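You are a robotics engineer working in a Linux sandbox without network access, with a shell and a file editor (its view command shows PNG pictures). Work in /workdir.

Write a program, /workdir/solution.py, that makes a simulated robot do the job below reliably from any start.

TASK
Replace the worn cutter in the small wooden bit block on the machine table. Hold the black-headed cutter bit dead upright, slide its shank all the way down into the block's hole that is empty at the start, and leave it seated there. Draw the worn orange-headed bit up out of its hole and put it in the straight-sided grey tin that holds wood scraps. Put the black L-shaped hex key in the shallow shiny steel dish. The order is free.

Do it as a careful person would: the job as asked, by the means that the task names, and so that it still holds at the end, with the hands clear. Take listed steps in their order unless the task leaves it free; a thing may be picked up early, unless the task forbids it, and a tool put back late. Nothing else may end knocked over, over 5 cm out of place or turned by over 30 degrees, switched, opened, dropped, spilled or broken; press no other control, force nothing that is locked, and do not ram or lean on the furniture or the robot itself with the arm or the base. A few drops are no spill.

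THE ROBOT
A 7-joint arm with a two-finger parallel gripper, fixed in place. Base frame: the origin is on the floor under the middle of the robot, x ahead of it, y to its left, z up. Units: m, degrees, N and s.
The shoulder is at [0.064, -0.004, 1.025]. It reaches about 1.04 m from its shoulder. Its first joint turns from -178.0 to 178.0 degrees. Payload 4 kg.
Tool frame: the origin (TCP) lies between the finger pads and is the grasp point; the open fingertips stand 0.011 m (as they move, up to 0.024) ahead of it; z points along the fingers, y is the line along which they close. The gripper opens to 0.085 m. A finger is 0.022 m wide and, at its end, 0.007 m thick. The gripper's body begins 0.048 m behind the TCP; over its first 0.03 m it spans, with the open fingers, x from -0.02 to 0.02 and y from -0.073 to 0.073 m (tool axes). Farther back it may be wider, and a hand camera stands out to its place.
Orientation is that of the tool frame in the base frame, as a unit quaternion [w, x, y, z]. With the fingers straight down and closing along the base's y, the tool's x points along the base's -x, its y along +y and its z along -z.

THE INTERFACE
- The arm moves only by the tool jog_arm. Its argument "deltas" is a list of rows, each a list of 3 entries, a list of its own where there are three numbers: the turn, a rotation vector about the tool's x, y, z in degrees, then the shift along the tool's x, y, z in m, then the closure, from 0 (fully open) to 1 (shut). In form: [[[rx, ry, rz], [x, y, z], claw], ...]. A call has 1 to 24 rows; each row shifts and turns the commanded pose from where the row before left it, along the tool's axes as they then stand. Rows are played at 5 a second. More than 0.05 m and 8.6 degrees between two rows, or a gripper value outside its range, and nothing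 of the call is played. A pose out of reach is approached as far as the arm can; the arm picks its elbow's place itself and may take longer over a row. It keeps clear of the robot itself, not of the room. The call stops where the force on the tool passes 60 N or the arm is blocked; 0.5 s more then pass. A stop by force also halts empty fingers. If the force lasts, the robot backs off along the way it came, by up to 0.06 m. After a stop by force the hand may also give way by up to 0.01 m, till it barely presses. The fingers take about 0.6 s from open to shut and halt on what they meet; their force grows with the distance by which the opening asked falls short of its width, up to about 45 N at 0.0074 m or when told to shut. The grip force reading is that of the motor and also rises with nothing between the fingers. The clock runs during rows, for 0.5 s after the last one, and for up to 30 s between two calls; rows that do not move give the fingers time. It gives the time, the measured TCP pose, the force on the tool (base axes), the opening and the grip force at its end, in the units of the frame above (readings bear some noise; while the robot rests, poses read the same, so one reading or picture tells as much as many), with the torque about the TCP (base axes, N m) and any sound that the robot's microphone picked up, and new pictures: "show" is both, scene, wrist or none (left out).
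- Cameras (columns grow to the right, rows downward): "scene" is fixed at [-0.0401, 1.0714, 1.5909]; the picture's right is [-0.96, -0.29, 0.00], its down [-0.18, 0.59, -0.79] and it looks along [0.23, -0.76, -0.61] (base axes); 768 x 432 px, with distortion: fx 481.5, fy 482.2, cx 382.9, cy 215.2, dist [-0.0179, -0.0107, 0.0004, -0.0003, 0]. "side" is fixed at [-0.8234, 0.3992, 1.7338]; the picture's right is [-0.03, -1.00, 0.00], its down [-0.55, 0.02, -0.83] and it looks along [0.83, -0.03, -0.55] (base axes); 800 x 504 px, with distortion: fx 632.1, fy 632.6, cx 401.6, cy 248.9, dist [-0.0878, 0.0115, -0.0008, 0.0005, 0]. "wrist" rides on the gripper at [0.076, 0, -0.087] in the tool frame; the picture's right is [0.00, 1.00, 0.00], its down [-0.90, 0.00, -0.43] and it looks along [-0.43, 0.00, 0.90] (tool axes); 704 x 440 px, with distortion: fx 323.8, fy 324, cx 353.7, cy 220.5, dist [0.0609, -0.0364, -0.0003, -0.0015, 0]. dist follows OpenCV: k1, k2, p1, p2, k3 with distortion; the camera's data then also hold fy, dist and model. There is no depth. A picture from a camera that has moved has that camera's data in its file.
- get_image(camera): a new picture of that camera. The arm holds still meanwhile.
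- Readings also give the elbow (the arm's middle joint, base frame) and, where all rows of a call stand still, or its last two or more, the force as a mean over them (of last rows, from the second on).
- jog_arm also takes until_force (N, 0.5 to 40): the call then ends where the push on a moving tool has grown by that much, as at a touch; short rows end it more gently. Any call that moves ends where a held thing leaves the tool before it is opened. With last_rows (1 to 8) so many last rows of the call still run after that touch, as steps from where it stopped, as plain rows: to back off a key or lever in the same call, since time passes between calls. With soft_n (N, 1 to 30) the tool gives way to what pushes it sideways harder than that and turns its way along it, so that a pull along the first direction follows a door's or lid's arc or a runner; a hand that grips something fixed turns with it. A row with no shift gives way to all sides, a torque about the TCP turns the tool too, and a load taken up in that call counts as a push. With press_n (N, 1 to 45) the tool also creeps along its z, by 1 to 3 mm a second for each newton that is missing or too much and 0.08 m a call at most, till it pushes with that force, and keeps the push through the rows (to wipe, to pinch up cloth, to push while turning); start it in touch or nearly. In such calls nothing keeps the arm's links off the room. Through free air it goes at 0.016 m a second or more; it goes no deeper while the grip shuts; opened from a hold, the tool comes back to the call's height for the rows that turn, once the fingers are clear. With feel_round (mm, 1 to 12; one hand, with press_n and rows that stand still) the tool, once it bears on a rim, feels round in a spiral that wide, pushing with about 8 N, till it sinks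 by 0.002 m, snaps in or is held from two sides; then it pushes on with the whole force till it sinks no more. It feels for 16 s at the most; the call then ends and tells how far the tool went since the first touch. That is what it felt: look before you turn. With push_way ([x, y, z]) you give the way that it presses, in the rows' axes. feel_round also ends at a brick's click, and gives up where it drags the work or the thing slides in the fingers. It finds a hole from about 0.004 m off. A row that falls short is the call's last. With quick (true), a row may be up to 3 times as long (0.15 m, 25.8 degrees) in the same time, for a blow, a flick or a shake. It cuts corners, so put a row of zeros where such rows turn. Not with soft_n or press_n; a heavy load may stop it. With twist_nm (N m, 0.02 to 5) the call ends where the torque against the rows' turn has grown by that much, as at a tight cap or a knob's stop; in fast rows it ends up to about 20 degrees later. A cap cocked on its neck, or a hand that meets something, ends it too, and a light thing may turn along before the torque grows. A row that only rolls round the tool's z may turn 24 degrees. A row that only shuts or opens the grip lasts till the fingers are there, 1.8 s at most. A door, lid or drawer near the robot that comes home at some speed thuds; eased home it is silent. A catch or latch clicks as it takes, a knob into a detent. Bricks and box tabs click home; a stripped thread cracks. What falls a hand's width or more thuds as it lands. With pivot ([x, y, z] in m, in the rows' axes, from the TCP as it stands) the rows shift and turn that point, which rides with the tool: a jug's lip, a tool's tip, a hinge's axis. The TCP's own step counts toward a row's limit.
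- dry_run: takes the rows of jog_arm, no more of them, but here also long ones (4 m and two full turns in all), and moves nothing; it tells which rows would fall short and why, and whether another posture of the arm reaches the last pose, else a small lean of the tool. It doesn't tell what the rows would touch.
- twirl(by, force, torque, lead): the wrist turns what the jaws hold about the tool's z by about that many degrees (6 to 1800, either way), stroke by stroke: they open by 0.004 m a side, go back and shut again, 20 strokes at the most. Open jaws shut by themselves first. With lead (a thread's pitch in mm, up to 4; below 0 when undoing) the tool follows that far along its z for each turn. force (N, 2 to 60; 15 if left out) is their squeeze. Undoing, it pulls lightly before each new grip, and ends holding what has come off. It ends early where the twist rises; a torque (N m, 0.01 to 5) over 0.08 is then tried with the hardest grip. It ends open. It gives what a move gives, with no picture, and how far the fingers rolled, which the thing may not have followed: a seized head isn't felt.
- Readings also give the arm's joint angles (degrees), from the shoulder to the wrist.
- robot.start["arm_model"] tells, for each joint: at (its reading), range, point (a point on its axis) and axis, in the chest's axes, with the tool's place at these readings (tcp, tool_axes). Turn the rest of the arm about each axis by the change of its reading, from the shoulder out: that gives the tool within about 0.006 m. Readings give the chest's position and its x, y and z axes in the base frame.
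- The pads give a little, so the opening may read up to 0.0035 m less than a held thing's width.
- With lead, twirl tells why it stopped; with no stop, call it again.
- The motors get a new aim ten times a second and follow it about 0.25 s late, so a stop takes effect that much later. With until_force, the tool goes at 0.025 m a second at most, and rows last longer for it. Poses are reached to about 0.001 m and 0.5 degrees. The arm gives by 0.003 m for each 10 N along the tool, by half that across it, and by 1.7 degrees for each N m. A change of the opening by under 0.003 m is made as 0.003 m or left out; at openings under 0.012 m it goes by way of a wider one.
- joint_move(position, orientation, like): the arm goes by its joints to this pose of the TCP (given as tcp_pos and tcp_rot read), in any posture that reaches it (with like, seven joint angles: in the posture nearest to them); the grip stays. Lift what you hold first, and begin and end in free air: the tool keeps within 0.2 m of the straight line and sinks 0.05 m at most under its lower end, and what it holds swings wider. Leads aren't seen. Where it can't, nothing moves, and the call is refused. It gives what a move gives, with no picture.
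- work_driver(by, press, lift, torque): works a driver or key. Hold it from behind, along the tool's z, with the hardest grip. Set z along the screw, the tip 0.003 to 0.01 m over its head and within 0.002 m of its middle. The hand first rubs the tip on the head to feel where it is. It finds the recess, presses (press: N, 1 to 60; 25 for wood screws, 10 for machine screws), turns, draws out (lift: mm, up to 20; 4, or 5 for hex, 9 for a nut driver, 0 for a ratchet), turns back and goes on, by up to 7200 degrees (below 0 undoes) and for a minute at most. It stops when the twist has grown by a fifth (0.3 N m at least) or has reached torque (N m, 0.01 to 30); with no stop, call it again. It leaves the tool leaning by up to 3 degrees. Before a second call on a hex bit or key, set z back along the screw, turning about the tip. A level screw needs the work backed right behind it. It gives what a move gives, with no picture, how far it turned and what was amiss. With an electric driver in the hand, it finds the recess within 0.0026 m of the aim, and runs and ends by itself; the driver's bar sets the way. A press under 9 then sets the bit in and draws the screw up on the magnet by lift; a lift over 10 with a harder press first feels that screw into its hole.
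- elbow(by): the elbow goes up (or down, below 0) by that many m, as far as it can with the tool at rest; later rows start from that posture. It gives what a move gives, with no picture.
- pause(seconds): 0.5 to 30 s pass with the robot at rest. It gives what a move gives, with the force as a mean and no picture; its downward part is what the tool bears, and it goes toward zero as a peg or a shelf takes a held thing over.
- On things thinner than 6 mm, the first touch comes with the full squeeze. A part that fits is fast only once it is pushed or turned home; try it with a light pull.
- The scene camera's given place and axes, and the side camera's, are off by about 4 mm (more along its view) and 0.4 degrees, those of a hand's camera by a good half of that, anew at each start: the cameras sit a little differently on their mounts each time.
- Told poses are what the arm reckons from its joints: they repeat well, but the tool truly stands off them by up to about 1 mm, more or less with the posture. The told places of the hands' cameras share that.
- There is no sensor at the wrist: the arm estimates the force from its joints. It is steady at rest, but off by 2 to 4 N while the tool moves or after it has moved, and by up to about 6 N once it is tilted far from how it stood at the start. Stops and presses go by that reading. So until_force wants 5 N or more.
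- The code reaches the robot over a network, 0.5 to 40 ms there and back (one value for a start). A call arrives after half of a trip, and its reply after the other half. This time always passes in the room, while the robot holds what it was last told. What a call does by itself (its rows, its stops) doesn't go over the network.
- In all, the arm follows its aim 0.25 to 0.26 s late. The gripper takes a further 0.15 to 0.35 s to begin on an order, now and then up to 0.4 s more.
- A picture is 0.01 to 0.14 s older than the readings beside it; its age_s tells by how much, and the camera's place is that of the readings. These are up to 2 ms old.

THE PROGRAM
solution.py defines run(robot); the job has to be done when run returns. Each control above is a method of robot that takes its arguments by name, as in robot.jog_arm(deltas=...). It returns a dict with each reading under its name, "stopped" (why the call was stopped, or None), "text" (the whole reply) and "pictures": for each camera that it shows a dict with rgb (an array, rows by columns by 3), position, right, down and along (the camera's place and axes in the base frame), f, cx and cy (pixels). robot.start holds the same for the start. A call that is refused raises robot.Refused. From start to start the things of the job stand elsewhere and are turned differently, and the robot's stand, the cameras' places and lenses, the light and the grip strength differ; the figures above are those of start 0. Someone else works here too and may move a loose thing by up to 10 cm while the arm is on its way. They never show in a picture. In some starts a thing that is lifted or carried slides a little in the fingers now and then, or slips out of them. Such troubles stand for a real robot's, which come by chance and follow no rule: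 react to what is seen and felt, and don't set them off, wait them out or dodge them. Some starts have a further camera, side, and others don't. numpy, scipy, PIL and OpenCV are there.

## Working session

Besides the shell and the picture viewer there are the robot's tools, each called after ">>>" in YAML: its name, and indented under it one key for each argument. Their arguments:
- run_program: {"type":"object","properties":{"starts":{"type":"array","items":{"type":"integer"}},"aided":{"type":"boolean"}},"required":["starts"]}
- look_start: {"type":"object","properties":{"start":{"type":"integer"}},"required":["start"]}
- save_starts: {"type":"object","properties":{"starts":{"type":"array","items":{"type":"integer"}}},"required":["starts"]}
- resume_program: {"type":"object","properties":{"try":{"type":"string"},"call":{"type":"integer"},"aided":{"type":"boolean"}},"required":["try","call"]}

Start 0 reads:
time_s: 0.0
tcp_pos: [0.2708, 0.2609, 1.1612]
tcp_rot: [0.0, -0.001, 1.0, 0.0]
contact_force: [0.0, 0.0, 0.0]
moment: [0.0, 0.0, 0.0]
width: 0.0851
gripper_force: 0.1
joint angles: [49.2, 3.1, -1.8, 82.3, 0.1, 94.7, 129.1]
elbow: [0.079, 0.0129, 1.4452]
chest position: [0.0001, -0.0, 1.0248]
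chest axes: [[1.0, 0.0004, 0.0], [-0.0004, 1.0, 0.0], [0.0, 0.0, 1.0]]
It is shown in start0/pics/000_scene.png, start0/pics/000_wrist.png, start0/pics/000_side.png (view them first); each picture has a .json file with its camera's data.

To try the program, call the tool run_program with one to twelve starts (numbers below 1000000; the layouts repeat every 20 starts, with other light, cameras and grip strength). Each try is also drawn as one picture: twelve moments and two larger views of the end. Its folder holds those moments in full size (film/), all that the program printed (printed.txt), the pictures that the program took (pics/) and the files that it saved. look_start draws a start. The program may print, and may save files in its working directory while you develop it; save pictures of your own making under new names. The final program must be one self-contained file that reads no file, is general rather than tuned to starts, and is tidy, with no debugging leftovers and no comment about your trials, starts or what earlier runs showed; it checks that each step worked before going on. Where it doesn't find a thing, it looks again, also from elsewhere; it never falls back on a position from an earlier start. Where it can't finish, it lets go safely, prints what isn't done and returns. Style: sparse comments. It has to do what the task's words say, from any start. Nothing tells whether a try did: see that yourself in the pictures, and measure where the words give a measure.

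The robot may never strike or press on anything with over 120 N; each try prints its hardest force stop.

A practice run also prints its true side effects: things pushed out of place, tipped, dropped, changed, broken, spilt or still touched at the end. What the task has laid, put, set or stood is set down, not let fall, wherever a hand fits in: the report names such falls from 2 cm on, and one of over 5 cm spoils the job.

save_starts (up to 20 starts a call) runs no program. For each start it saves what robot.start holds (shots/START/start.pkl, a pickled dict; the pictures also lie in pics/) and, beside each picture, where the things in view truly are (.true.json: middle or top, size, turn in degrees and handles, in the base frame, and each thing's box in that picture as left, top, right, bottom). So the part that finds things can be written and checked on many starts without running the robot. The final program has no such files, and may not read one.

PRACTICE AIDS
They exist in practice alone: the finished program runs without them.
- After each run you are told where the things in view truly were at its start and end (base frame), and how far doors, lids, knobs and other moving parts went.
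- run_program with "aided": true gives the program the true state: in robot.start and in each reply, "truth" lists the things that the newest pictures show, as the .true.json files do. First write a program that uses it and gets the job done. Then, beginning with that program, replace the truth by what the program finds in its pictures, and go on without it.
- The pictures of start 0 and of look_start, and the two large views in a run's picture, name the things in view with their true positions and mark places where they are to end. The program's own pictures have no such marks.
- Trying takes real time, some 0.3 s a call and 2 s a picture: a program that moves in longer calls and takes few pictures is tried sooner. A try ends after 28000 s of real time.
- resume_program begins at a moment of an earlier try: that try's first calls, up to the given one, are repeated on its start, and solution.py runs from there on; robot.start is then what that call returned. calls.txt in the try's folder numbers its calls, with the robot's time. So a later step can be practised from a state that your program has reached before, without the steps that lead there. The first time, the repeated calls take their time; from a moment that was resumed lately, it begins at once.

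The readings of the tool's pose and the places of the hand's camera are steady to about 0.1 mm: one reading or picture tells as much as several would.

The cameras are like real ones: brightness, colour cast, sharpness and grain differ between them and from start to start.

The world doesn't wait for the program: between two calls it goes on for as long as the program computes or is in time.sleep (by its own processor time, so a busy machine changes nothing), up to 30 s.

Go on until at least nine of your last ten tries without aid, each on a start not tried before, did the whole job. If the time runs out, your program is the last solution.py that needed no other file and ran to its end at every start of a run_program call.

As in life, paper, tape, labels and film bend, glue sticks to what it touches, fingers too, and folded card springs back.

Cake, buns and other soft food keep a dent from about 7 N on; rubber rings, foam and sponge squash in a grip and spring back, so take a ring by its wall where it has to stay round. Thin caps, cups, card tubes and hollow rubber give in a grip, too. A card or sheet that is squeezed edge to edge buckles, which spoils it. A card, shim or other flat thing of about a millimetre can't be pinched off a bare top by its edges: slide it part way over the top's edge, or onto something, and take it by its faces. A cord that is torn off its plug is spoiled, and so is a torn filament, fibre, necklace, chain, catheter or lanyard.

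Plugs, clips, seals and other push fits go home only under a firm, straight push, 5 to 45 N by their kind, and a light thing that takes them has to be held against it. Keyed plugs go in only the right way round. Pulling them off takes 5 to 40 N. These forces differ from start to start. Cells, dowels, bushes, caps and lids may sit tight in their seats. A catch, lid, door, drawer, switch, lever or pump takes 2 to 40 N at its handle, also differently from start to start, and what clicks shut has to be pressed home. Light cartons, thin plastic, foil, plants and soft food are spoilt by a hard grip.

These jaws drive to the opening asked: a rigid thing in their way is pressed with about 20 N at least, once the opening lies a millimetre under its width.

```bash
cd /workdir; ls -laR . | head -50; cat start0/pics/*.json; nproc; free -g; python3 -c "import cv2, scipy, numpy; print(cv2.__version__, scipy.__version__, numpy.__version__)"; pip list 2>/dev/null
```

```text
.:
total 16
drwxr-xr-x  4 agent agent 4096 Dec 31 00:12 .
drwxr-xr-x 22 root  root  4096 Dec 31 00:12 ..
drwxr-xr-x  2 agent agent 4096 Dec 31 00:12 pics
drwxr-xr-x  3 agent agent 4096 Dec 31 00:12 start0

./pics:
total 8
drwxr-xr-x 2 agent agent 4096 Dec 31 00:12 .
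drwxr-xr-x 4 agent agent 4096 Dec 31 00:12 ..

./start0:
total 12
drwxr-xr-x 3 agent agent 4096 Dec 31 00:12 .
drwxr-xr-x 4 agent agent 4096 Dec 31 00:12 ..
drwxr-xr-x 2 agent agent 4096 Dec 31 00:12 pics

./start0/pics:
total 1460
drwxr-xr-x 2 agent agent   4096 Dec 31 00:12 .
drwxr-xr-x 3 agent agent   4096 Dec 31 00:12 ..
-rw-r--r-- 1 agent agent    278 Jan  1  1970 000_scene.json
-rw-r--r-- 1 agent agent 468424 Jan  1  1970 000_scene.png
-rw-r--r-- 1 agent agent    279 Jan  1  1970 000_side.json
-rw-r--r-- 1 agent agent 543097 Jan  1  1970 000_side.png
-rw-r--r-- 1 agent agent    275 Jan  1  1970 000_wrist.json
-rw-r--r-- 1 agent agent 456122 Jan  1  1970 000_wrist.png
{"position": [-0.0401, 1.0714, 1.5909], "right": [-0.9572, -0.2895, 0.0], "down": [-0.1772, 0.5857, -0.7909], "along": [0.229, -0.7571, -0.6119], "f": 481.5, "cx": 382.9, "cy": 215.2, "fy": 482.2, "dist": [-0.0179, -0.0107, 0.0004, -0.0003, 0], "model": "radial", "age_s": 0.06}{"position": [-0.8234, 0.3992, 1.7338], "right": [-0.0339, -0.9994, 0.0], "down": [-0.5541, 0.0188, -0.8322], "along": [0.8317, -0.0282, -0.5545], "f": 632.1, "cx": 401.6, "cy": 248.9, "fy": 632.6, "dist": [-0.0878, 0.0115, -0.0008, 0.0005, 0], "model": "radial", "age_s": 0.068}{"position": [0.1963, 0.2614, 1.2474], "right": [-0.0022, 1.0, -0.0004], "down": [0.9023, 0.002, 0.4311], "along": [0.4311, 0.0006, -0.9023], "f": 323.8, "cx": 353.7, "cy": 220.5, "fy": 324.0, "dist": [0.0609, -0.0364, -0.0003, -0.0015, 0], "model": "radial", "age_s": 0.029}2
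               total        used        free      shared  buff/cache   available
Mem:               3           0           3           0           0           3
Swap:              0           0           0
4.12.0 1.16.1 2.3.5
```

View /workdir/start0/pics/000_scene.png

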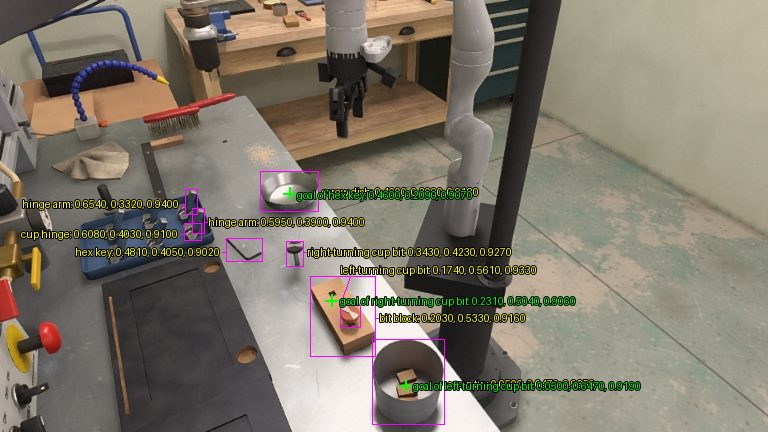

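View /workdir/start0/pics/000_wrist.png

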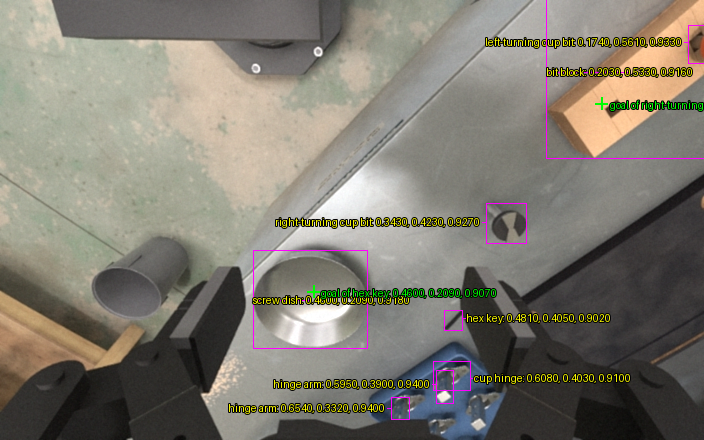

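View /workdir/start0/pics/000_side.png

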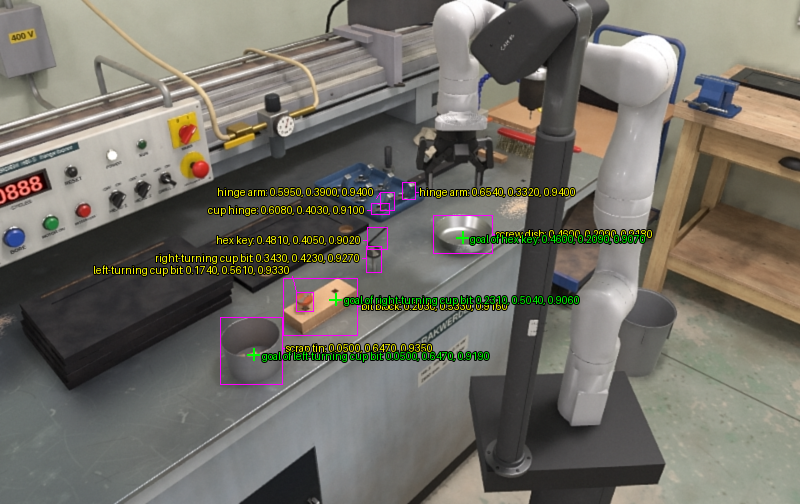

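>>> save_starts:
  starts: [0,1,2,3,4,5,6,7,8,9,10,11,12,13,14,15,16,17,18,19]

```text
shots/0: start.pkl, pics/000_scene.true.json, pics/000_wrist.true.json, pics/000_side.true.json
shots/1: start.pkl, pics/000_scene.true.json, pics/000_wrist.true.json, pics/000_side.true.json
shots/2: start.pkl, pics/000_scene.true.json, pics/000_wrist.true.json, pics/000_side.true.json
shots/3: start.pkl, pics/000_scene.true.json, pics/000_wrist.true.json, pics/000_side.true.json
shots/4: start.pkl, pics/000_scene.true.json, pics/000_wrist.true.json, pics/000_side.true.json
shots/5: start.pkl, pics/000_scene.true.json, pics/000_wrist.true.json, pics/000_side.true.json
shots/6: start.pkl, pics/000_scene.true.json, pics/000_wrist.true.json, pics/000_side.true.json
shots/7: start.pkl, pics/000_scene.true.json, pics/000_wrist.true.json, pics/000_side.true.json
shots/8: start.pkl, pics/000_scene.true.json, pics/000_wrist.true.json, pics/000_side.true.json
shots/9: start.pkl, pics/000_scene.true.json, pics/000_wrist.true.json, pics/000_side.true.json
shots/10: start.pkl, pics/000_scene.true.json, pics/000_wrist.true.json, pics/000_side.true.json
shots/11: start.pkl, pics/000_scene.true.json, pics/000_wrist.true.json, pics/000_side.true.json
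shots/12: start.pkl, pics/000_scene.true.json, pics/000_wrist.true.json, pics/000_side.true.json
shots/13: start.pkl, pics/000_scene.true.json, pics/000_wrist.true.json, pics/000_side.true.json
shots/14: start.pkl, pics/000_scene.true.json, pics/000_wrist.true.json, pics/000_side.true.json
shots/15: start.pkl, pics/000_scene.true.json, pics/000_wrist.true.json, pics/000_side.true.json
shots/16: start.pkl, pics/000_scene.true.json, pics/000_wrist.true.json, pics/000_side.true.json
shots/17: start.pkl, pics/000_scene.true.json, pics/000_wrist.true.json, pics/000_side.true.json
shots/18: start.pkl, pics/000_scene.true.json, pics/000_wrist.true.json, pics/000_side.true.json
shots/19: start.pkl, pics/000_scene.true.json, pics/000_wrist.true.json, pics/000_side.true.json
```

```bash
cd /workdir; ls shots/0 shots/0/pics; cat shots/0/pics/000_scene.true.json; echo; python3 -c "
import pickle
d=pickle.load(open('shots/0/start.pkl','rb'))
for k,v in d.items():
    if k=='pictures':
        for c,p in v.items():
            print(c,{a:(b if a!='rgb' else b.shape) for a,b in p.items()})
    else: print(k,repr(v))
"
```

```text
shots/0:
pics
start.pkl

shots/0/pics:
000_scene.json
000_scene.png
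000_scene.true.json
000_side.json
000_side.png
000_side.true.json
000_wrist.json
000_wrist.png
000_wrist.true.json
{"time_s": 0.0, "things": [{"name": "right-turning cup bit", "centre": [0.343, 0.423, 0.927], "size": [0.033, 0.033, 0.054], "yaw": 2.0, "tilt": 0, "foot_top_z": [0.9, 0.954], "box": [286, 241, 303, 266]}, {"name": "right hole of the bit block", "top": [0.231, 0.504, 0.906], "size": [0.012, 0.012], "yaw": -45.0}, {"name": "left-turning cup bit", "centre": [0.174, 0.561, 0.933], "size": [0.033, 0.033, 0.054], "yaw": -45.0, "tilt": 0, "foot_top_z": [0.906, 0.96], "box": [340, 305, 360, 327]}, {"name": "scrap tin", "centre": [0.05, 0.647, 0.935], "size": [0.108, 0.105, 0.07], "yaw": -64.0, "tilt": 0, "foot_top_z": [0.9, 0.97], "box": [372, 339, 444, 424]}, {"name": "hex key", "centre": [0.481, 0.405, 0.902], "size": [0.095, 0.036, 0.005], "yaw": 149.0, "tilt": 0, "foot_top_z": [0.9, 0.905], "handles": [[0.497, 0.413, 0.902]], "box": [226, 238, 262, 261]}, {"name": "screw dish", "centre": [0.46, 0.209, 0.918], "size": [0.14, 0.136, 0.036], "yaw": 104.0, "tilt": 0, "foot_top_z": [0.9, 0.936], "box": [260, 171, 318, 211]}, {"name": "bit block", "centre": [0.203, 0.533, 0.916], "size": [0.15, 0.06, 0.032], "yaw": -45.0, "tilt": 0, "foot_top_z": [0.9, 0.932], "box": [310, 276, 375, 356]}, {"name": "hinge arm", "centre": [0.595, 0.39, 0.94], "handles": [[0.59, 0.384, 0.954]], "moves": "turns", "axis": [-0.73, 0.68, 0.0], "pivot": [0.604, 0.399, 0.917], "now": -0.0, "shut_open": [0.0, 100.0], "box": [192, 208, 204, 233]}, {"name": "cup hinge", "centre": [0.608, 0.403, 0.91], "size": [0.062, 0.035, 0.013], "yaw": -43.0, "tilt": 0, "foot_top_z": [0.904, 0.917], "box": [184, 223, 201, 240]}, {"name": "hinge arm", "centre": [0.654, 0.332, 0.94], "handles": [[0.648, 0.327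, 0.954]], "moves": "turns", "axis": [-0.67, 0.74, 0.0], "pivot": [0.663, 0.34, 0.917], "now": -0.0, "shut_open": [0.0, 100.0], "box": [185, 189, 197, 214]}]}
stopped None
text 'time_s: 0.0\ntcp_pos: [0.2708, 0.2609, 1.1612]\ntcp_rot: [0.0, -0.001, 1.0, 0.0]\ncontact_force: [0.0, 0.0, 0.0]\nmoment: [0.0, 0.0, 0.0]\nwidth: 0.0851\ngripper_force: 0.1\njoint angles: [49.2, 3.1, -1.8, 82.3, 0.1, 94.7, 129.1]\nelbow: [0.079, 0.0129, 1.4452]\nchest position: [0.0001, -0.0, 1.0248]\nchest axes: [[1.0, 0.0004, 0.0], [-0.0004, 1.0, 0.0], [0.0, 0.0, 1.0]]'
time_s 0.0
tcp_pos [0.2708, 0.2609, 1.1612]
tcp_rot [0.0, -0.001, 1.0, 0.0]
contact_force [0.0, 0.0, 0.0]
moment [0.0, 0.0, 0.0]
width 0.0851
gripper_force 0.1
joint angles [49.2, 3.1, -1.8, 82.3, 0.1, 94.7, 129.1]
elbow [0.079, 0.0129, 1.4452]
chest position [0.0001, -0.0, 1.0248]
chest axes [[1.0, 0.0004, 0.0], [-0.0004, 1.0, 0.0], [0.0, 0.0, 1.0]]
scene {'position': array([-0.0401,  1.0714,  1.5909]), 'right': array([-0.9572, -0.2895,  0.    ]), 'down': array([-0.1772,  0.5857, -0.7909]), 'along': array([ 0.229 , -0.7571, -0.6119]), 'f': 481.5, 'cx': 382.9, 'cy': 215.2, 'fy': 482.2, 'dist': array([-0.0179, -0.0107,  0.0004, -0.0003,  0.    ]), 'model': 'radial', 'age_s': 0.06, 'rgb': (432, 768, 3)}
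wrist {'position': array([0.1963, 0.2614, 1.2474]), 'right': array([-2.2e-03,  1.0e+00, -4.0e-04]), 'down': array([0.9023, 0.002 , 0.4311]), 'along': array([ 4.311e-01,  6.000e-04, -9.023e-01]), 'f': 323.8, 'cx': 353.7, 'cy': 220.5, 'fy': 324.0, 'dist': array([ 0.0609, -0.0364, -0.0003, -0.0015,  0.    ]), 'model': 'radial', 'age_s': 0.029, 'rgb': (440, 704, 3)}
side {'position': array([-0.8234,  0.3992,  1.7338]), 'right': array([-0.0339, -0.9994,  0.    ]), 'down': array([-0.5541,  0.0188, -0.8322]), 'along': array([ 0.8317, -0.0282, -0.5545]), 'f': 632.1, 'cx': 401.6, 'cy': 248.9, 'fy': 632.6, 'dist': array([-0.0878,  0.0115, -0.0008,  0.0005,  0.    ]), 'model': 'radial', 'age_s': 0.068, 'rgb': (504, 800, 3)}
arm_model {'at': [49.16, 3.06, -1.82, 82.28, 0.13, 94.65, 129.14], 'range': [[-175.0, 175.0], [-126.0, 126.0], [-175.0, 175.0], [2.0, 145.0], [-175.0, 175.0], [-117.0, 117.0], [-175.0, 175.0]], 'point': [[0.06, 0.0, -0.1284], [0.0641, -0.0035, 0.0], [0.0762, 0.0008, 0.2101], [0.0786, 0.0133, 0.4202], [0.2045, 0.1787, 0.4371], [0.2708, 0.2608, 0.4458], [0.2708, 0.2609, 0.2783]], 'axis': [[0.0, 0.0, 1.0], [-0.7566, 0.6539, 0.0], [-0.0349, -0.0404, -0.9986], [-0.7769, 0.6296, 0.0017], [-0.6276, -0.7742, -0.0813], [-0.7768, 0.6298, -0.0005], [-0.0006, 0.0002, 1.0]], 'slides': [False, False, False, False, False, False, False], 'tcp': [0.2709, 0.2609, 0.1363], 'tool_axes': [[-1.0, -0.0019, -0.0006], [-0.0019, 1.0, -0.0002], [0.0006, -0.0002, -1.0]]}
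```

```bash
cd /workdir; mkdir -p dev; cat > dev/truth.py <<'E'
import json,glob,pickle,numpy as np
def truth(s):
    T={}
    for c in ('scene','side','wrist'):
        try: d=json.load(open(f'/workdir/shots/{s}/pics/000_{c}.true.json'))
        except FileNotFoundError: continue
        for t in d['things']:
            T.setdefault(t['name'],t)
    return T
def start(s): return pickle.load(open(f'/workdir/shots/{s}/start.pkl','rb'))
if __name__=='__main__':
    for s in range(20):
        T=truth(s); d=start(s)
        print('==',s,d['tcp_pos'],d['tcp_rot'],d['joint angles'],d['chest position'],list(d['pictures']), d['pictures']['scene']['position'])
        for n,t in T.items():
            if 'hinge' in n: continue
            print('   ',n,t.get('centre',t.get('top')),t.get('size'),t.get('yaw'),t.get('tilt'),t.get('foot_top_z'),t.get('handles',''))
E
python3 dev/truth.py
```

```text
== 0 [0.2708, 0.2609, 1.1612] [0.0, -0.001, 1.0, 0.0] [49.2, 3.1, -1.8, 82.3, 0.1, 94.7, 129.1] [0.0001, -0.0, 1.0248] ['scene', 'wrist', 'side'] [-0.0401  1.0714  1.5909]
    right-turning cup bit [0.343, 0.423, 0.927] [0.033, 0.033, 0.054] 2.0 0 [0.9, 0.954] 
    right hole of the bit block [0.231, 0.504, 0.906] [0.012, 0.012] -45.0 None None 
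    left-turning cup bit [0.174, 0.561, 0.933] [0.033, 0.033, 0.054] -45.0 0 [0.906, 0.96] 
    scrap tin [0.05, 0.647, 0.935] [0.108, 0.105, 0.07] -64.0 0 [0.9, 0.97] 
    hex key [0.481, 0.405, 0.902] [0.095, 0.036, 0.005] 149.0 0 [0.9, 0.905] [[0.497, 0.413, 0.902]]
    screw dish [0.46, 0.209, 0.918] [0.14, 0.136, 0.036] 104.0 0 [0.9, 0.936] 
    bit block [0.203, 0.533, 0.916] [0.15, 0.06, 0.032] -45.0 0 [0.9, 0.932] 
== 1 [0.1852, 0.3282, 1.1838] [0.0, -0.003, 1.0, 0.0] [76.1, 5.3, 8.3, 75.6, -0.7, 99.0, 112.3] [0.0001, -0.0, 1.0247] ['scene', 'wrist', 'side'] [0.8366 0.225  1.7538]
    right-turning cup bit [0.394, 0.314, 0.927] [0.033, 0.033, 0.054] 127.0 0 [0.9, 0.954] 
    right hole of the bit block [0.288, 0.447, 0.906] [0.012, 0.012] -45.0 None None 
    left-turning cup bit [0.232, 0.504, 0.933] [0.033, 0.033, 0.054] -45.0 0 [0.906, 0.96] 
    scrap tin [0.061, 0.689, 0.935] [0.108, 0.105, 0.07] -74.0 0 [0.9, 0.97] 
    hex key [0.449, 0.384, 0.902] [0.095, 0.036, 0.005] 165.0 0 [0.9, 0.905] [[0.462, 0.396, 0.902]]
    screw dish [0.495, 0.174, 0.918] [0.14, 0.136, 0.036] -41.0 0 [0.9, 0.936] 
    bit block [0.26, 0.475, 0.916] [0.15, 0.06, 0.032] -45.0 0 [0.9, 0.932] 
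== 2 [0.3511, -0.1349, 1.1946] [0.0, 0.0, 1.0, 0.0] [0.6, 1.0, 26.6, 78.3, -0.5, 100.8, -154.1] [0.0, -0.0001, 1.0247] ['scene', 'wrist', 'side'] [0.7603 0.69   1.8715]
    right-turning cup bit [0.448, 0.237, 0.927] [0.033, 0.033, 0.054] 127.0 0 [0.9, 0.954] 
    right hole of the bit block [0.52, 0.225, 0.906] [0.012, 0.012] -90.0 None None 
    left-turning cup bit [0.52, 0.305, 0.933] [0.033, 0.033, 0.054] -90.0 0 [0.906, 0.96] 
    scrap tin [0.511, 0.624, 0.935] [0.108, 0.105, 0.07] -28.0 0 [0.9, 0.97] 
    hex key [0.638, -0.042, 0.902] [0.095, 0.036, 0.005] 89.0 0 [0.9, 0.905] [[0.653, -0.052, 0.902]]
    screw dish [0.489, -0.109, 0.918] [0.14, 0.136, 0.036] 10.0 0 [0.9, 0.936] 
== 3 [0.3345, 0.1724, 1.2056] [0.001, 0.0, 1.0, 0.001] [32.5, 2.3, 0.7, 74.9, 0.0, 102.7, 148.2] [-0.0001, -0.0, 1.0249] ['scene', 'wrist', 'side'] [ 0.9983 -0.0539  1.772 ]
    right-turning cup bit [0.361, 0.116, 0.927] [0.033, 0.033, 0.054] -165.0 0 [0.9, 0.954] 
    right hole of the bit block [0.366, 0.21, 0.906] [0.012, 0.012] -90.0 None None 
    left-turning cup bit [0.366, 0.29, 0.933] [0.033, 0.033, 0.054] -90.0 0 [0.906, 0.96] 
    scrap tin [0.433, 0.557, 0.935] [0.108, 0.105, 0.07] 174.0 0 [0.9, 0.97] 
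    hex key [0.445, 0.032, 0.902] [0.095, 0.036, 0.005] -122.0 0 [0.9, 0.905] [[0.437, 0.048, 0.902]]
    screw dish [0.393, -0.263, 0.918] [0.14, 0.136, 0.036] 12.0 0 [0.9, 0.936] 
    bit block [0.366, 0.25, 0.916] [0.15, 0.06, 0.032] -90.0 0 [0.9, 0.932] 
    bored door panel [0.636, 0.135, 0.909] [0.36, 0.225, 0.018] -89.0 0 [0.9, 0.918] 
== 4 [0.3496, 0.139, 1.1612] [0.0, 0.0, 1.0, 0.0] [8.5, 1.6, -17.6, 83.9, 0.5, 94.6, 154.0] [-0.0001, 0.0, 1.0248] ['scene', 'wrist', 'side'] [ 0.8615 -0.0064  1.8164]
    right-turning cup bit [0.461, -0.011, 0.927] [0.033, 0.033, 0.054] -20.0 0 [0.9, 0.954] 
    right hole of the bit block [0.47, 0.167, 0.906] [0.012, 0.012] -90.0 None None 
    left-turning cup bit [0.47, 0.247, 0.933] [0.033, 0.033, 0.054] -90.0 0 [0.906, 0.96] 
    scrap tin [0.41, 0.369, 0.935] [0.108, 0.105, 0.07] 165.0 0 [0.9, 0.97] 
    hex key [0.462, 0.071, 0.902] [0.095, 0.036, 0.005] 37.0 0 [0.9, 0.905] [[0.464, 0.053, 0.902]]
    screw dish [0.44, -0.209, 0.918] [0.14, 0.136, 0.036] -168.0 0 [0.9, 0.936] 
    bit block [0.47, 0.207, 0.916] [0.15, 0.06, 0.032] -90.0 0 [0.9, 0.932] 
    scrap block [0.432, 0.359, 0.91] [0.034, 0.018, 0.012] 69.0 0 [0.904, 0.916] 
== 5 [0.2358, 0.2939, 1.1617] [0.0, 0.0, 1.0, 0.001] [58.4, 3.9, -0.5, 81.3, 0.0, 94.7, 121.1] [0.0001, -0.0001, 1.0248] ['scene', 'wrist', 'side'] [0.8912 0.3217 1.8194]
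    right-turning cup bit [0.507, 0.176, 0.927] [0.033, 0.033, 0.054] -56.0 0 [0.9, 0.954] 
    right hole of the bit block [0.422, 0.31, 0.906] [0.012, 0.012] -90.0 None None 
    left-turning cup bit [0.422, 0.39, 0.933] [0.033, 0.033, 0.054] -90.0 0 [0.906, 0.96] 
    scrap tin [0.395, 0.529, 0.935] [0.108, 0.105, 0.07] 81.0 0 [0.9, 0.97] 
    hex key [0.387, 0.175, 0.902] [0.095, 0.036, 0.005] 65.0 0 [0.9, 0.905] [[0.397, 0.16, 0.902]]
    screw dish [0.448, -0.149, 0.918] [0.14, 0.136, 0.036] -7.0 0 [0.9, 0.936] 
    bit block [0.422, 0.35, 0.916] [0.15, 0.06, 0.032] -90.0 0 [0.9, 0.932] 
    scrap block [0.387, 0.506, 0.91] [0.034, 0.018, 0.012] -15.0 0 [0.904, 0.916] 
== 6 [0.3729, 0.0502, 1.1611] [0.0, 0.0, 1.0, 0.001] [-59.2, 22.5, -99.1, 83.4, 22.5, 99.6, 143.3] [-0.0001, 0.0002, 1.0249] ['scene', 'wrist', 'side'] [0.6602 0.631  1.7848]
    right-turning cup bit [0.422, 0.028, 0.927] [0.033, 0.033, 0.054] 146.0 0 [0.9, 0.954] 
    right hole of the bit block [0.42, 0.156, 0.906] [0.012, 0.012] -90.0 None None 
    left-turning cup bit [0.42, 0.236, 0.933] [0.033, 0.033, 0.054] -90.0 0 [0.906, 0.96] 
    scrap tin [0.369, 0.44, 0.935] [0.108, 0.105, 0.07] -139.0 0 [0.9, 0.97] 
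    hex key [0.365, 0.002, 0.902] [0.095, 0.036, 0.005] 94.0 0 [0.9, 0.905] [[0.381, -0.007, 0.902]]
    screw dish [0.407, -0.215, 0.918] [0.14, 0.136, 0.036] -117.0 0 [0.9, 0.936] 
    bit block [0.42, 0.196, 0.916] [0.15, 0.06, 0.032] -90.0 0 [0.9, 0.932] 
    bored door panel [0.69, 0.081, 0.909] [0.36, 0.225, 0.018] -89.0 0 [0.9, 0.918] 
== 7 [0.0853, 0.3658, 1.1914] [-0.001, 0.0, 1.0, 0.001] [88.5, 7.8, 3.3, 71.4, -0.5, 100.8, 94.7] [-0.0001, -0.0001, 1.0249] ['scene', 'wrist', 'side'] [ 0.423  -0.3228  1.7114]
    right-turning cup bit [0.334, 0.27, 0.927] [0.033, 0.033, 0.054] -138.0 0 [0.9, 0.954] 
    right hole of the bit block [0.232, 0.433, 0.906] [0.012, 0.012] -45.0 None None 
    left-turning cup bit [0.175, 0.489, 0.933] [0.033, 0.033, 0.054] -45.0 0 [0.906, 0.96] 
    scrap tin [0.124, 0.596, 0.935] [0.108, 0.105, 0.07] -53.0 0 [0.9, 0.97] 
    hex key [0.339, 0.39, 0.902] [0.095, 0.036, 0.005] -77.0 0 [0.9, 0.905] [[0.323, 0.396, 0.902]]
    screw dish [0.498, 0.13, 0.918] [0.14, 0.136, 0.036] -145.0 0 [0.9, 0.936] 
    bit block [0.204, 0.461, 0.916] [0.15, 0.06, 0.032] -45.0 0 [0.9, 0.932] 
    scrap block [0.135, 0.574, 0.91] [0.028, 0.018, 0.012] -133.0 0 [0.904, 0.916] 
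== 8 [0.4156, 0.1967, 1.208] [0.001, -0.001, 1.0, 0.0] [16.3, 15.3, -19.0, 59.6, 5.2, 105.8, 146.8] [0.0001, -0.0001, 1.0249] ['scene', 'wrist', 'side'] [-0.4273  0.6515  1.6443]
    right-turning cup bit [0.389, 0.448, 0.927] [0.033, 0.033, 0.054] 30.0 0 [0.9, 0.954] 
    right hole of the bit block [0.199, 0.496, 0.906] [0.012, 0.012] -45.0 None None 
    left-turning cup bit [0.143, 0.553, 0.933] [0.033, 0.033, 0.054] -45.0 0 [0.906, 0.96] 
    scrap tin [0.088, 0.668, 0.935] [0.108, 0.105, 0.07] -59.0 0 [0.9, 0.97] 
    hex key [0.322, 0.408, 0.902] [0.095, 0.036, 0.005] -49.0 0 [0.9, 0.905] [[0.304, 0.405, 0.902]]
    screw dish [0.518, 0.241, 0.918] [0.14, 0.136, 0.036] 108.0 0 [0.9, 0.936] 
== 9 [-0.0763, 0.3682, 1.1617] [0.0, 0.0, 1.0, 0.001] [78.6, 15.2, -44.3, 71.9, 10.7, 96.9, 59.4] [0.0001, 0.0001, 1.0247] ['scene', 'wrist', 'side'] [0.8947 0.1805 1.7414]
    right-turning cup bit [0.204, 0.316, 0.927] [0.033, 0.033, 0.054] 68.0 0 [0.9, 0.954] 
    right hole of the bit block [0.224, 0.441, 0.906] [0.012, 0.012] -45.0 None None 
    left-turning cup bit [0.167, 0.497, 0.933] [0.033, 0.033, 0.054] -45.0 0 [0.906, 0.96] 
    scrap tin [0.001, 0.651, 0.935] [0.108, 0.105, 0.07] -110.0 0 [0.9, 0.97] 
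    hex key [0.441, 0.323, 0.902] [0.095, 0.036, 0.005] 22.0 0 [0.9, 0.905] [[0.438, 0.305, 0.902]]
    screw dish [0.511, 0.132, 0.918] [0.14, 0.136, 0.036] 112.0 0 [0.9, 0.936] 
    scrap block [-0.011, 0.629, 0.91] [0.028, 0.018, 0.012] 170.0 0 [0.904, 0.916] 
    bit block [0.196, 0.469, 0.916] [0.15, 0.06, 0.032] -45.0 0 [0.9, 0.932] 
== 10 [0.3714, 0.255, 1.1844] [0.0, 0.0, 1.0, 0.0] [38.8, 12.9, -0.5, 66.3, 0.2, 100.8, 140.8] [-0.0, 0.0, 1.0247] ['scene', 'wrist', 'side'] [ 0.6977 -0.2226  1.8438]
    right-turning cup bit [0.268, 0.059, 0.927] [0.033, 0.033, 0.054] -155.0 0 [0.9, 0.954] 
    right hole of the bit block [0.37, 0.209, 0.906] [0.012, 0.012] -90.0 None None 
    left-turning cup bit [0.37, 0.289, 0.933] [0.033, 0.033, 0.054] -90.0 0 [0.906, 0.96] 
    scrap tin [0.413, 0.475, 0.935] [0.108, 0.105, 0.07] -17.0 0 [0.9, 0.97] 
    hex key [0.459, 0.152, 0.902] [0.095, 0.036, 0.005] -111.0 0 [0.9, 0.905] [[0.448, 0.166, 0.902]]
    screw dish [0.397, -0.157, 0.918] [0.14, 0.136, 0.036] 57.0 0 [0.9, 0.936] 
    bit block [0.37, 0.249, 0.916] [0.15, 0.06, 0.032] -90.0 0 [0.9, 0.932] 
    scrap block [0.435, 0.464, 0.91] [0.028, 0.018, 0.012] -97.0 0 [0.904, 0.916] 
    bored door panel [0.64, 0.134, 0.909] [0.36, 0.225, 0.018] -89.0 0 [0.9, 0.918] 
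    emergency stop button [0.783, 0.23, 1.09] None None None None [[0.777, 0.23, 1.09]]
    mains switch [0.8, 0.235, 1.175] None None None None [[0.793, 0.235, 1.175]]
    drill head switch [0.799, 0.305, 1.085] None None None None [[0.793, 0.305, 1.085]]
    door panel [0.644, 0.526, 0.963] [0.36, 0.225, 0.018] -90.0 0 [0.954, 0.972] 
    air valve lever [0.787, 0.108, 1.12] None None None None [[0.785, 0.135, 1.12]]
== 11 [0.2558, 0.2759, 1.161] [-0.001, -0.001, 1.0, 0.0] [53.3, 3.4, -1.2, 81.9, 0.0, 94.7, 125.6] [0.0001, -0.0, 1.0249] ['scene', 'wrist', 'side'] [0.7089 0.0502 1.8093]
    right-turning cup bit [0.377, 0.422, 0.927] [0.033, 0.033, 0.054] -24.0 0 [0.9, 0.954] 
    right hole of the bit block [0.237, 0.428, 0.906] [0.012, 0.012] -45.0 None None 
    left-turning cup bit [0.18, 0.484, 0.933] [0.033, 0.033, 0.054] -45.0 0 [0.906, 0.96] 
    scrap tin [0.053, 0.691, 0.935] [0.108, 0.105, 0.07] 10.0 0 [0.9, 0.97] 
    hex key [0.358, 0.278, 0.902] [0.095, 0.036, 0.005] -52.0 0 [0.9, 0.905] [[0.341, 0.276, 0.902]]
    screw dish [0.504, 0.186, 0.918] [0.14, 0.136, 0.036] -144.0 0 [0.9, 0.936] 
    bit block [0.208, 0.456, 0.916] [0.15, 0.06, 0.032] -45.0 0 [0.9, 0.932] 
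    bored door panel [0.481, 0.566, 0.909] [0.36, 0.225, 0.018] -44.0 0 [0.9, 0.918] 
== 12 [0.3451, 0.3033, 1.1614] [-0.001, -0.001, 1.0, 0.0] [47.0, 14.3, 0.7, 68.6, -0.2, 97.1, 133.7] [-0.0001, -0.0, 1.0249] ['scene', 'wrist', 'side'] [1.0793 0.5601 1.5549]
    right-turning cup bit [0.452, 0.528, 0.927] [0.033, 0.033, 0.054] 35.0 0 [0.9, 0.954] 
    right hole of the bit block [0.3, 0.506, 0.906] [0.012, 0.012] -45.0 None None 
    left-turning cup bit [0.244, 0.562, 0.933] [0.033, 0.033, 0.054] -45.0 0 [0.906, 0.96] 
    scrap tin [0.095, 0.688, 0.935] [0.108, 0.105, 0.07] -1.0 0 [0.9, 0.97] 
    hex key [0.496, 0.331, 0.902] [0.095, 0.036, 0.005] -102.0 0 [0.9, 0.905] [[0.483, 0.343, 0.902]]
    screw dish [0.59, 0.23, 0.918] [0.14, 0.136, 0.036] -45.0 0 [0.9, 0.936] 
    bit block [0.272, 0.534, 0.916] [0.15, 0.06, 0.032] -45.0 0 [0.9, 0.932] 
== 13 [0.1129, 0.3582, 1.1612] [0.001, 0.0, 1.0, -0.001] [82.5, 6.7, 1.3, 78.2, -0.1, 95.2, 98.8] [0.0, 0.0001, 1.0247] ['scene', 'wrist', 'side'] [ 0.5727 -0.093   1.7969]
    right-turning cup bit [0.531, 0.36, 0.927] [0.033, 0.033, 0.054] -28.0 0 [0.9, 0.954] 
    right hole of the bit block [0.329, 0.477, 0.906] [0.012, 0.012] -45.0 None None 
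    left-turning cup bit [0.273, 0.533, 0.933] [0.033, 0.033, 0.054] -45.0 0 [0.906, 0.96] 
    scrap tin [0.231, 0.675, 0.935] [0.108, 0.105, 0.07] 137.0 0 [0.9, 0.97] 
    hex key [0.308, 0.359, 0.902] [0.095, 0.036, 0.005] -42.0 0 [0.9, 0.905] [[0.291, 0.354, 0.902]]
    screw dish [0.607, 0.251, 0.918] [0.14, 0.136, 0.036] -43.0 0 [0.9, 0.936] 
    bit block [0.301, 0.505, 0.916] [0.15, 0.06, 0.032] -45.0 0 [0.9, 0.932] 
    scrap block [0.246, 0.656, 0.91] [0.034, 0.018, 0.012] 41.0 0 [0.904, 0.916] 
== 14 [0.3543, 0.1232, 1.2669] [0.0, 0.0, 1.0, 0.0] [10.5, 5.2, -14.2, 60.0, 1.4, 114.9, 155.9] [0.0001, 0.0, 1.0247] ['scene', 'wrist', 'side'] [0.618  0.5569 1.8605]
    right-turning cup bit [0.355, 0.062, 0.927] [0.033, 0.033, 0.054] 147.0 0 [0.9, 0.954] 
    right hole of the bit block [0.356, 0.21, 0.906] [0.012, 0.012] -90.0 None None 
    left-turning cup bit [0.356, 0.29, 0.933] [0.033, 0.033, 0.054] -90.0 0 [0.906, 0.96] 
    scrap tin [0.388, 0.468, 0.935] [0.108, 0.105, 0.07] -101.0 0 [0.9, 0.97] 
    hex key [0.382, -0.056, 0.902] [0.095, 0.036, 0.005] -23.0 0 [0.9, 0.905] [[0.367, -0.066, 0.902]]
    screw dish [0.382, -0.246, 0.918] [0.14, 0.136, 0.036] 108.0 0 [0.9, 0.936] 
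    bit block [0.356, 0.25, 0.916] [0.15, 0.06, 0.032] -90.0 0 [0.9, 0.932] 
    bored door panel [0.626, 0.135, 0.909] [0.36, 0.225, 0.018] -89.0 0 [0.9, 0.918] 
== 15 [0.375, 0.0275, 1.1612] [-0.001, 0.0, 1.0, 0.0] [108.5, -22.8, 72.9, 86.5, 22.1, 99.8, 146.9] [-0.0, 0.0, 1.0247] ['scene', 'wrist', 'side'] [0.8588 0.1836 1.8763]
    right-turning cup bit [0.415, 0.156, 0.927] [0.033, 0.033, 0.054] 158.0 0 [0.9, 0.954] 
    right hole of the bit block [0.387, 0.26, 0.906] [0.012, 0.012] -90.0 None None 
    left-turning cup bit [0.387, 0.34, 0.933] [0.033, 0.033, 0.054] -90.0 0 [0.906, 0.96] 
    scrap tin [0.353, 0.572, 0.935] [0.108, 0.105, 0.07] 127.0 0 [0.9, 0.97] 
    hex key [0.352, 0.009, 0.902] [0.095, 0.036, 0.005] 86.0 0 [0.9, 0.905] [[0.366, -0.002, 0.902]]
    screw dish [0.368, -0.186, 0.918] [0.14, 0.136, 0.036] 23.0 0 [0.9, 0.936] 
    bit block [0.387, 0.3, 0.916] [0.15, 0.06, 0.032] -90.0 0 [0.9, 0.932] 
    bored door panel [0.657, 0.185, 0.909] [0.36, 0.225, 0.018] -89.0 0 [0.9, 0.918] 
== 16 [0.3313, 0.1781, 1.1937] [0.0, 0.001, 1.0, 0.0] [32.9, 2.1, -0.2, 77.3, 0.0, 100.6, 146.9] [0.0, -0.0, 1.0248] ['scene', 'wrist', 'side'] [1.0069 0.5191 1.6136]
    right-turning cup bit [0.538, 0.054, 0.927] [0.033, 0.033, 0.054] 136.0 0 [0.9, 0.954] 
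    right hole of the bit block [0.47, 0.161, 0.906] [0.012, 0.012] -90.0 None None 
    left-turning cup bit [0.47, 0.241, 0.933] [0.033, 0.033, 0.054] -90.0 0 [0.906, 0.96] 
    scrap tin [0.502, 0.367, 0.935] [0.108, 0.105, 0.07] -48.0 0 [0.9, 0.97] 
    hex key [0.369, 0.008, 0.902] [0.095, 0.036, 0.005] -101.0 0 [0.9, 0.905] [[0.356, 0.02, 0.902]]
    screw dish [0.523, -0.213, 0.918] [0.14, 0.136, 0.036] -160.0 0 [0.9, 0.936] 
    bit block [0.47, 0.201, 0.916] [0.15, 0.06, 0.032] -90.0 0 [0.9, 0.932] 
    scrap block [0.515, 0.346, 0.91] [0.028, 0.018, 0.012] -128.0 0 [0.904, 0.916] 
== 17 [0.3575, -0.1171, 1.1612] [0.0, 0.0, 1.0, 0.0] [-14.7, 0.7, 7.2, 84.7, -0.1, 94.6, -158.2] [-0.0, -0.0001, 1.0248] ['scene', 'wrist', 'side'] [0.2718 0.662  1.8351]
    right-turning cup bit [0.438, 0.199, 0.927] [0.033, 0.033, 0.054] -14.0 0 [0.9, 0.954] 
    right hole of the bit block [0.36, 0.21, 0.906] [0.012, 0.012] -90.0 None None 
    left-turning cup bit [0.36, 0.29, 0.933] [0.033, 0.033, 0.054] -90.0 0 [0.906, 0.96] 
    scrap tin [0.389, 0.447, 0.935] [0.108, 0.105, 0.07] 110.0 0 [0.9, 0.97] 
    hex key [0.349, -0.021, 0.902] [0.095, 0.036, 0.005] -12.0 0 [0.9, 0.905] [[0.337, -0.034, 0.902]]
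    screw dish [0.401, -0.263, 0.918] [0.14, 0.136, 0.036] -174.0 0 [0.9, 0.936] 
== 18 [0.239, 0.2908, 1.1609] [0.0, 0.0, 1.0, -0.001] [57.6, 3.9, -0.6, 81.4, 0.1, 94.8, 121.7] [-0.0, 0.0001, 1.0247] ['scene', 'wrist', 'side'] [0.7761 0.7771 1.6648]
    right-turning cup bit [0.576, -0.026, 0.927] [0.033, 0.033, 0.054] -49.0 0 [0.9, 0.954] 
    right hole of the bit block [0.47, 0.122, 0.906] [0.012, 0.012] -90.0 None None 
    left-turning cup bit [0.47, 0.202, 0.933] [0.033, 0.033, 0.054] -90.0 0 [0.906, 0.96] 
    scrap tin [0.525, 0.467, 0.935] [0.108, 0.105, 0.07] -62.0 0 [0.9, 0.97] 
    hex key [0.486, -0.088, 0.902] [0.095, 0.036, 0.005] -177.0 0 [0.9, 0.905] [[0.495, -0.072, 0.902]]
    screw dish [0.504, -0.264, 0.918] [0.14, 0.136, 0.036] 19.0 0 [0.9, 0.936] 
    bit block [0.47, 0.162, 0.916] [0.15, 0.06, 0.032] -90.0 0 [0.9, 0.932] 
    scrap block [0.533, 0.444, 0.91] [0.028, 0.018, 0.012] -142.0 0 [0.904, 0.916] 
== 19 [0.2017, 0.3173, 1.1612] [0.0, 0.0, 1.0, 0.0] [64.7, 4.7, -1.2, 80.5, 0.1, 94.8, 114.2] [-0.0002, 0.0001, 1.0249] ['scene', 'wrist', 'side'] [ 0.8042 -0.3085  1.7268]
    right-turning cup bit [0.463, 0.112, 0.927] [0.033, 0.033, 0.054] 145.0 0 [0.9, 0.954] 
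    right hole of the bit block [0.385, 0.26, 0.906] [0.012, 0.012] -90.0 None None 
    left-turning cup bit [0.385, 0.34, 0.933] [0.033, 0.033, 0.054] -90.0 0 [0.906, 0.96] 
    scrap tin [0.347, 0.47, 0.935] [0.108, 0.105, 0.07] 174.0 0 [0.9, 0.97] 
    hex key [0.391, 0.063, 0.902] [0.095, 0.036, 0.005] -115.0 0 [0.9, 0.905] [[0.381, 0.078, 0.902]]
    screw dish [0.421, -0.153, 0.918] [0.14, 0.136, 0.036] -26.0 0 [0.9, 0.936] 
    bit block [0.385, 0.3, 0.916] [0.15, 0.06, 0.032] -90.0 0 [0.9, 0.932] 
    scrap block [0.324, 0.477, 0.91] [0.028, 0.018, 0.012] 94.0 0 [0.904, 0.916] 
```

```bash
cd /workdir; cat > dev/m.py <<'E'
import cv2,numpy as np,sys
from truth import *
for cam in ('scene','wrist','side'):
  for g in range(0,20,6):
    ims=[]
    for s in range(g,min(g+6,20)):
        im=start(s)['pictures'][cam]['rgb'][:,:,::-1].copy()
        im=cv2.resize(im,(768,int(768*im.shape[0]/im.shape[1])))
        im=cv2.copyMakeBorder(im,0,max(0,500-im.shape[0]),0,0,0)[:500]
        cv2.putText(im,str(s),(5,25),0,1,(0,255,255),2)
        ims.append(im)
    while len(ims)<6: ims.append(ims[0]*0)
    cv2.imwrite(f'/workdir/dev/{cam}_{g}.jpg',np.vstack([np.hstack(ims[i:i+2]) for i in (0,2,4)]))
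E
cd dev; python3 m.py
```

```text
(no output)
```

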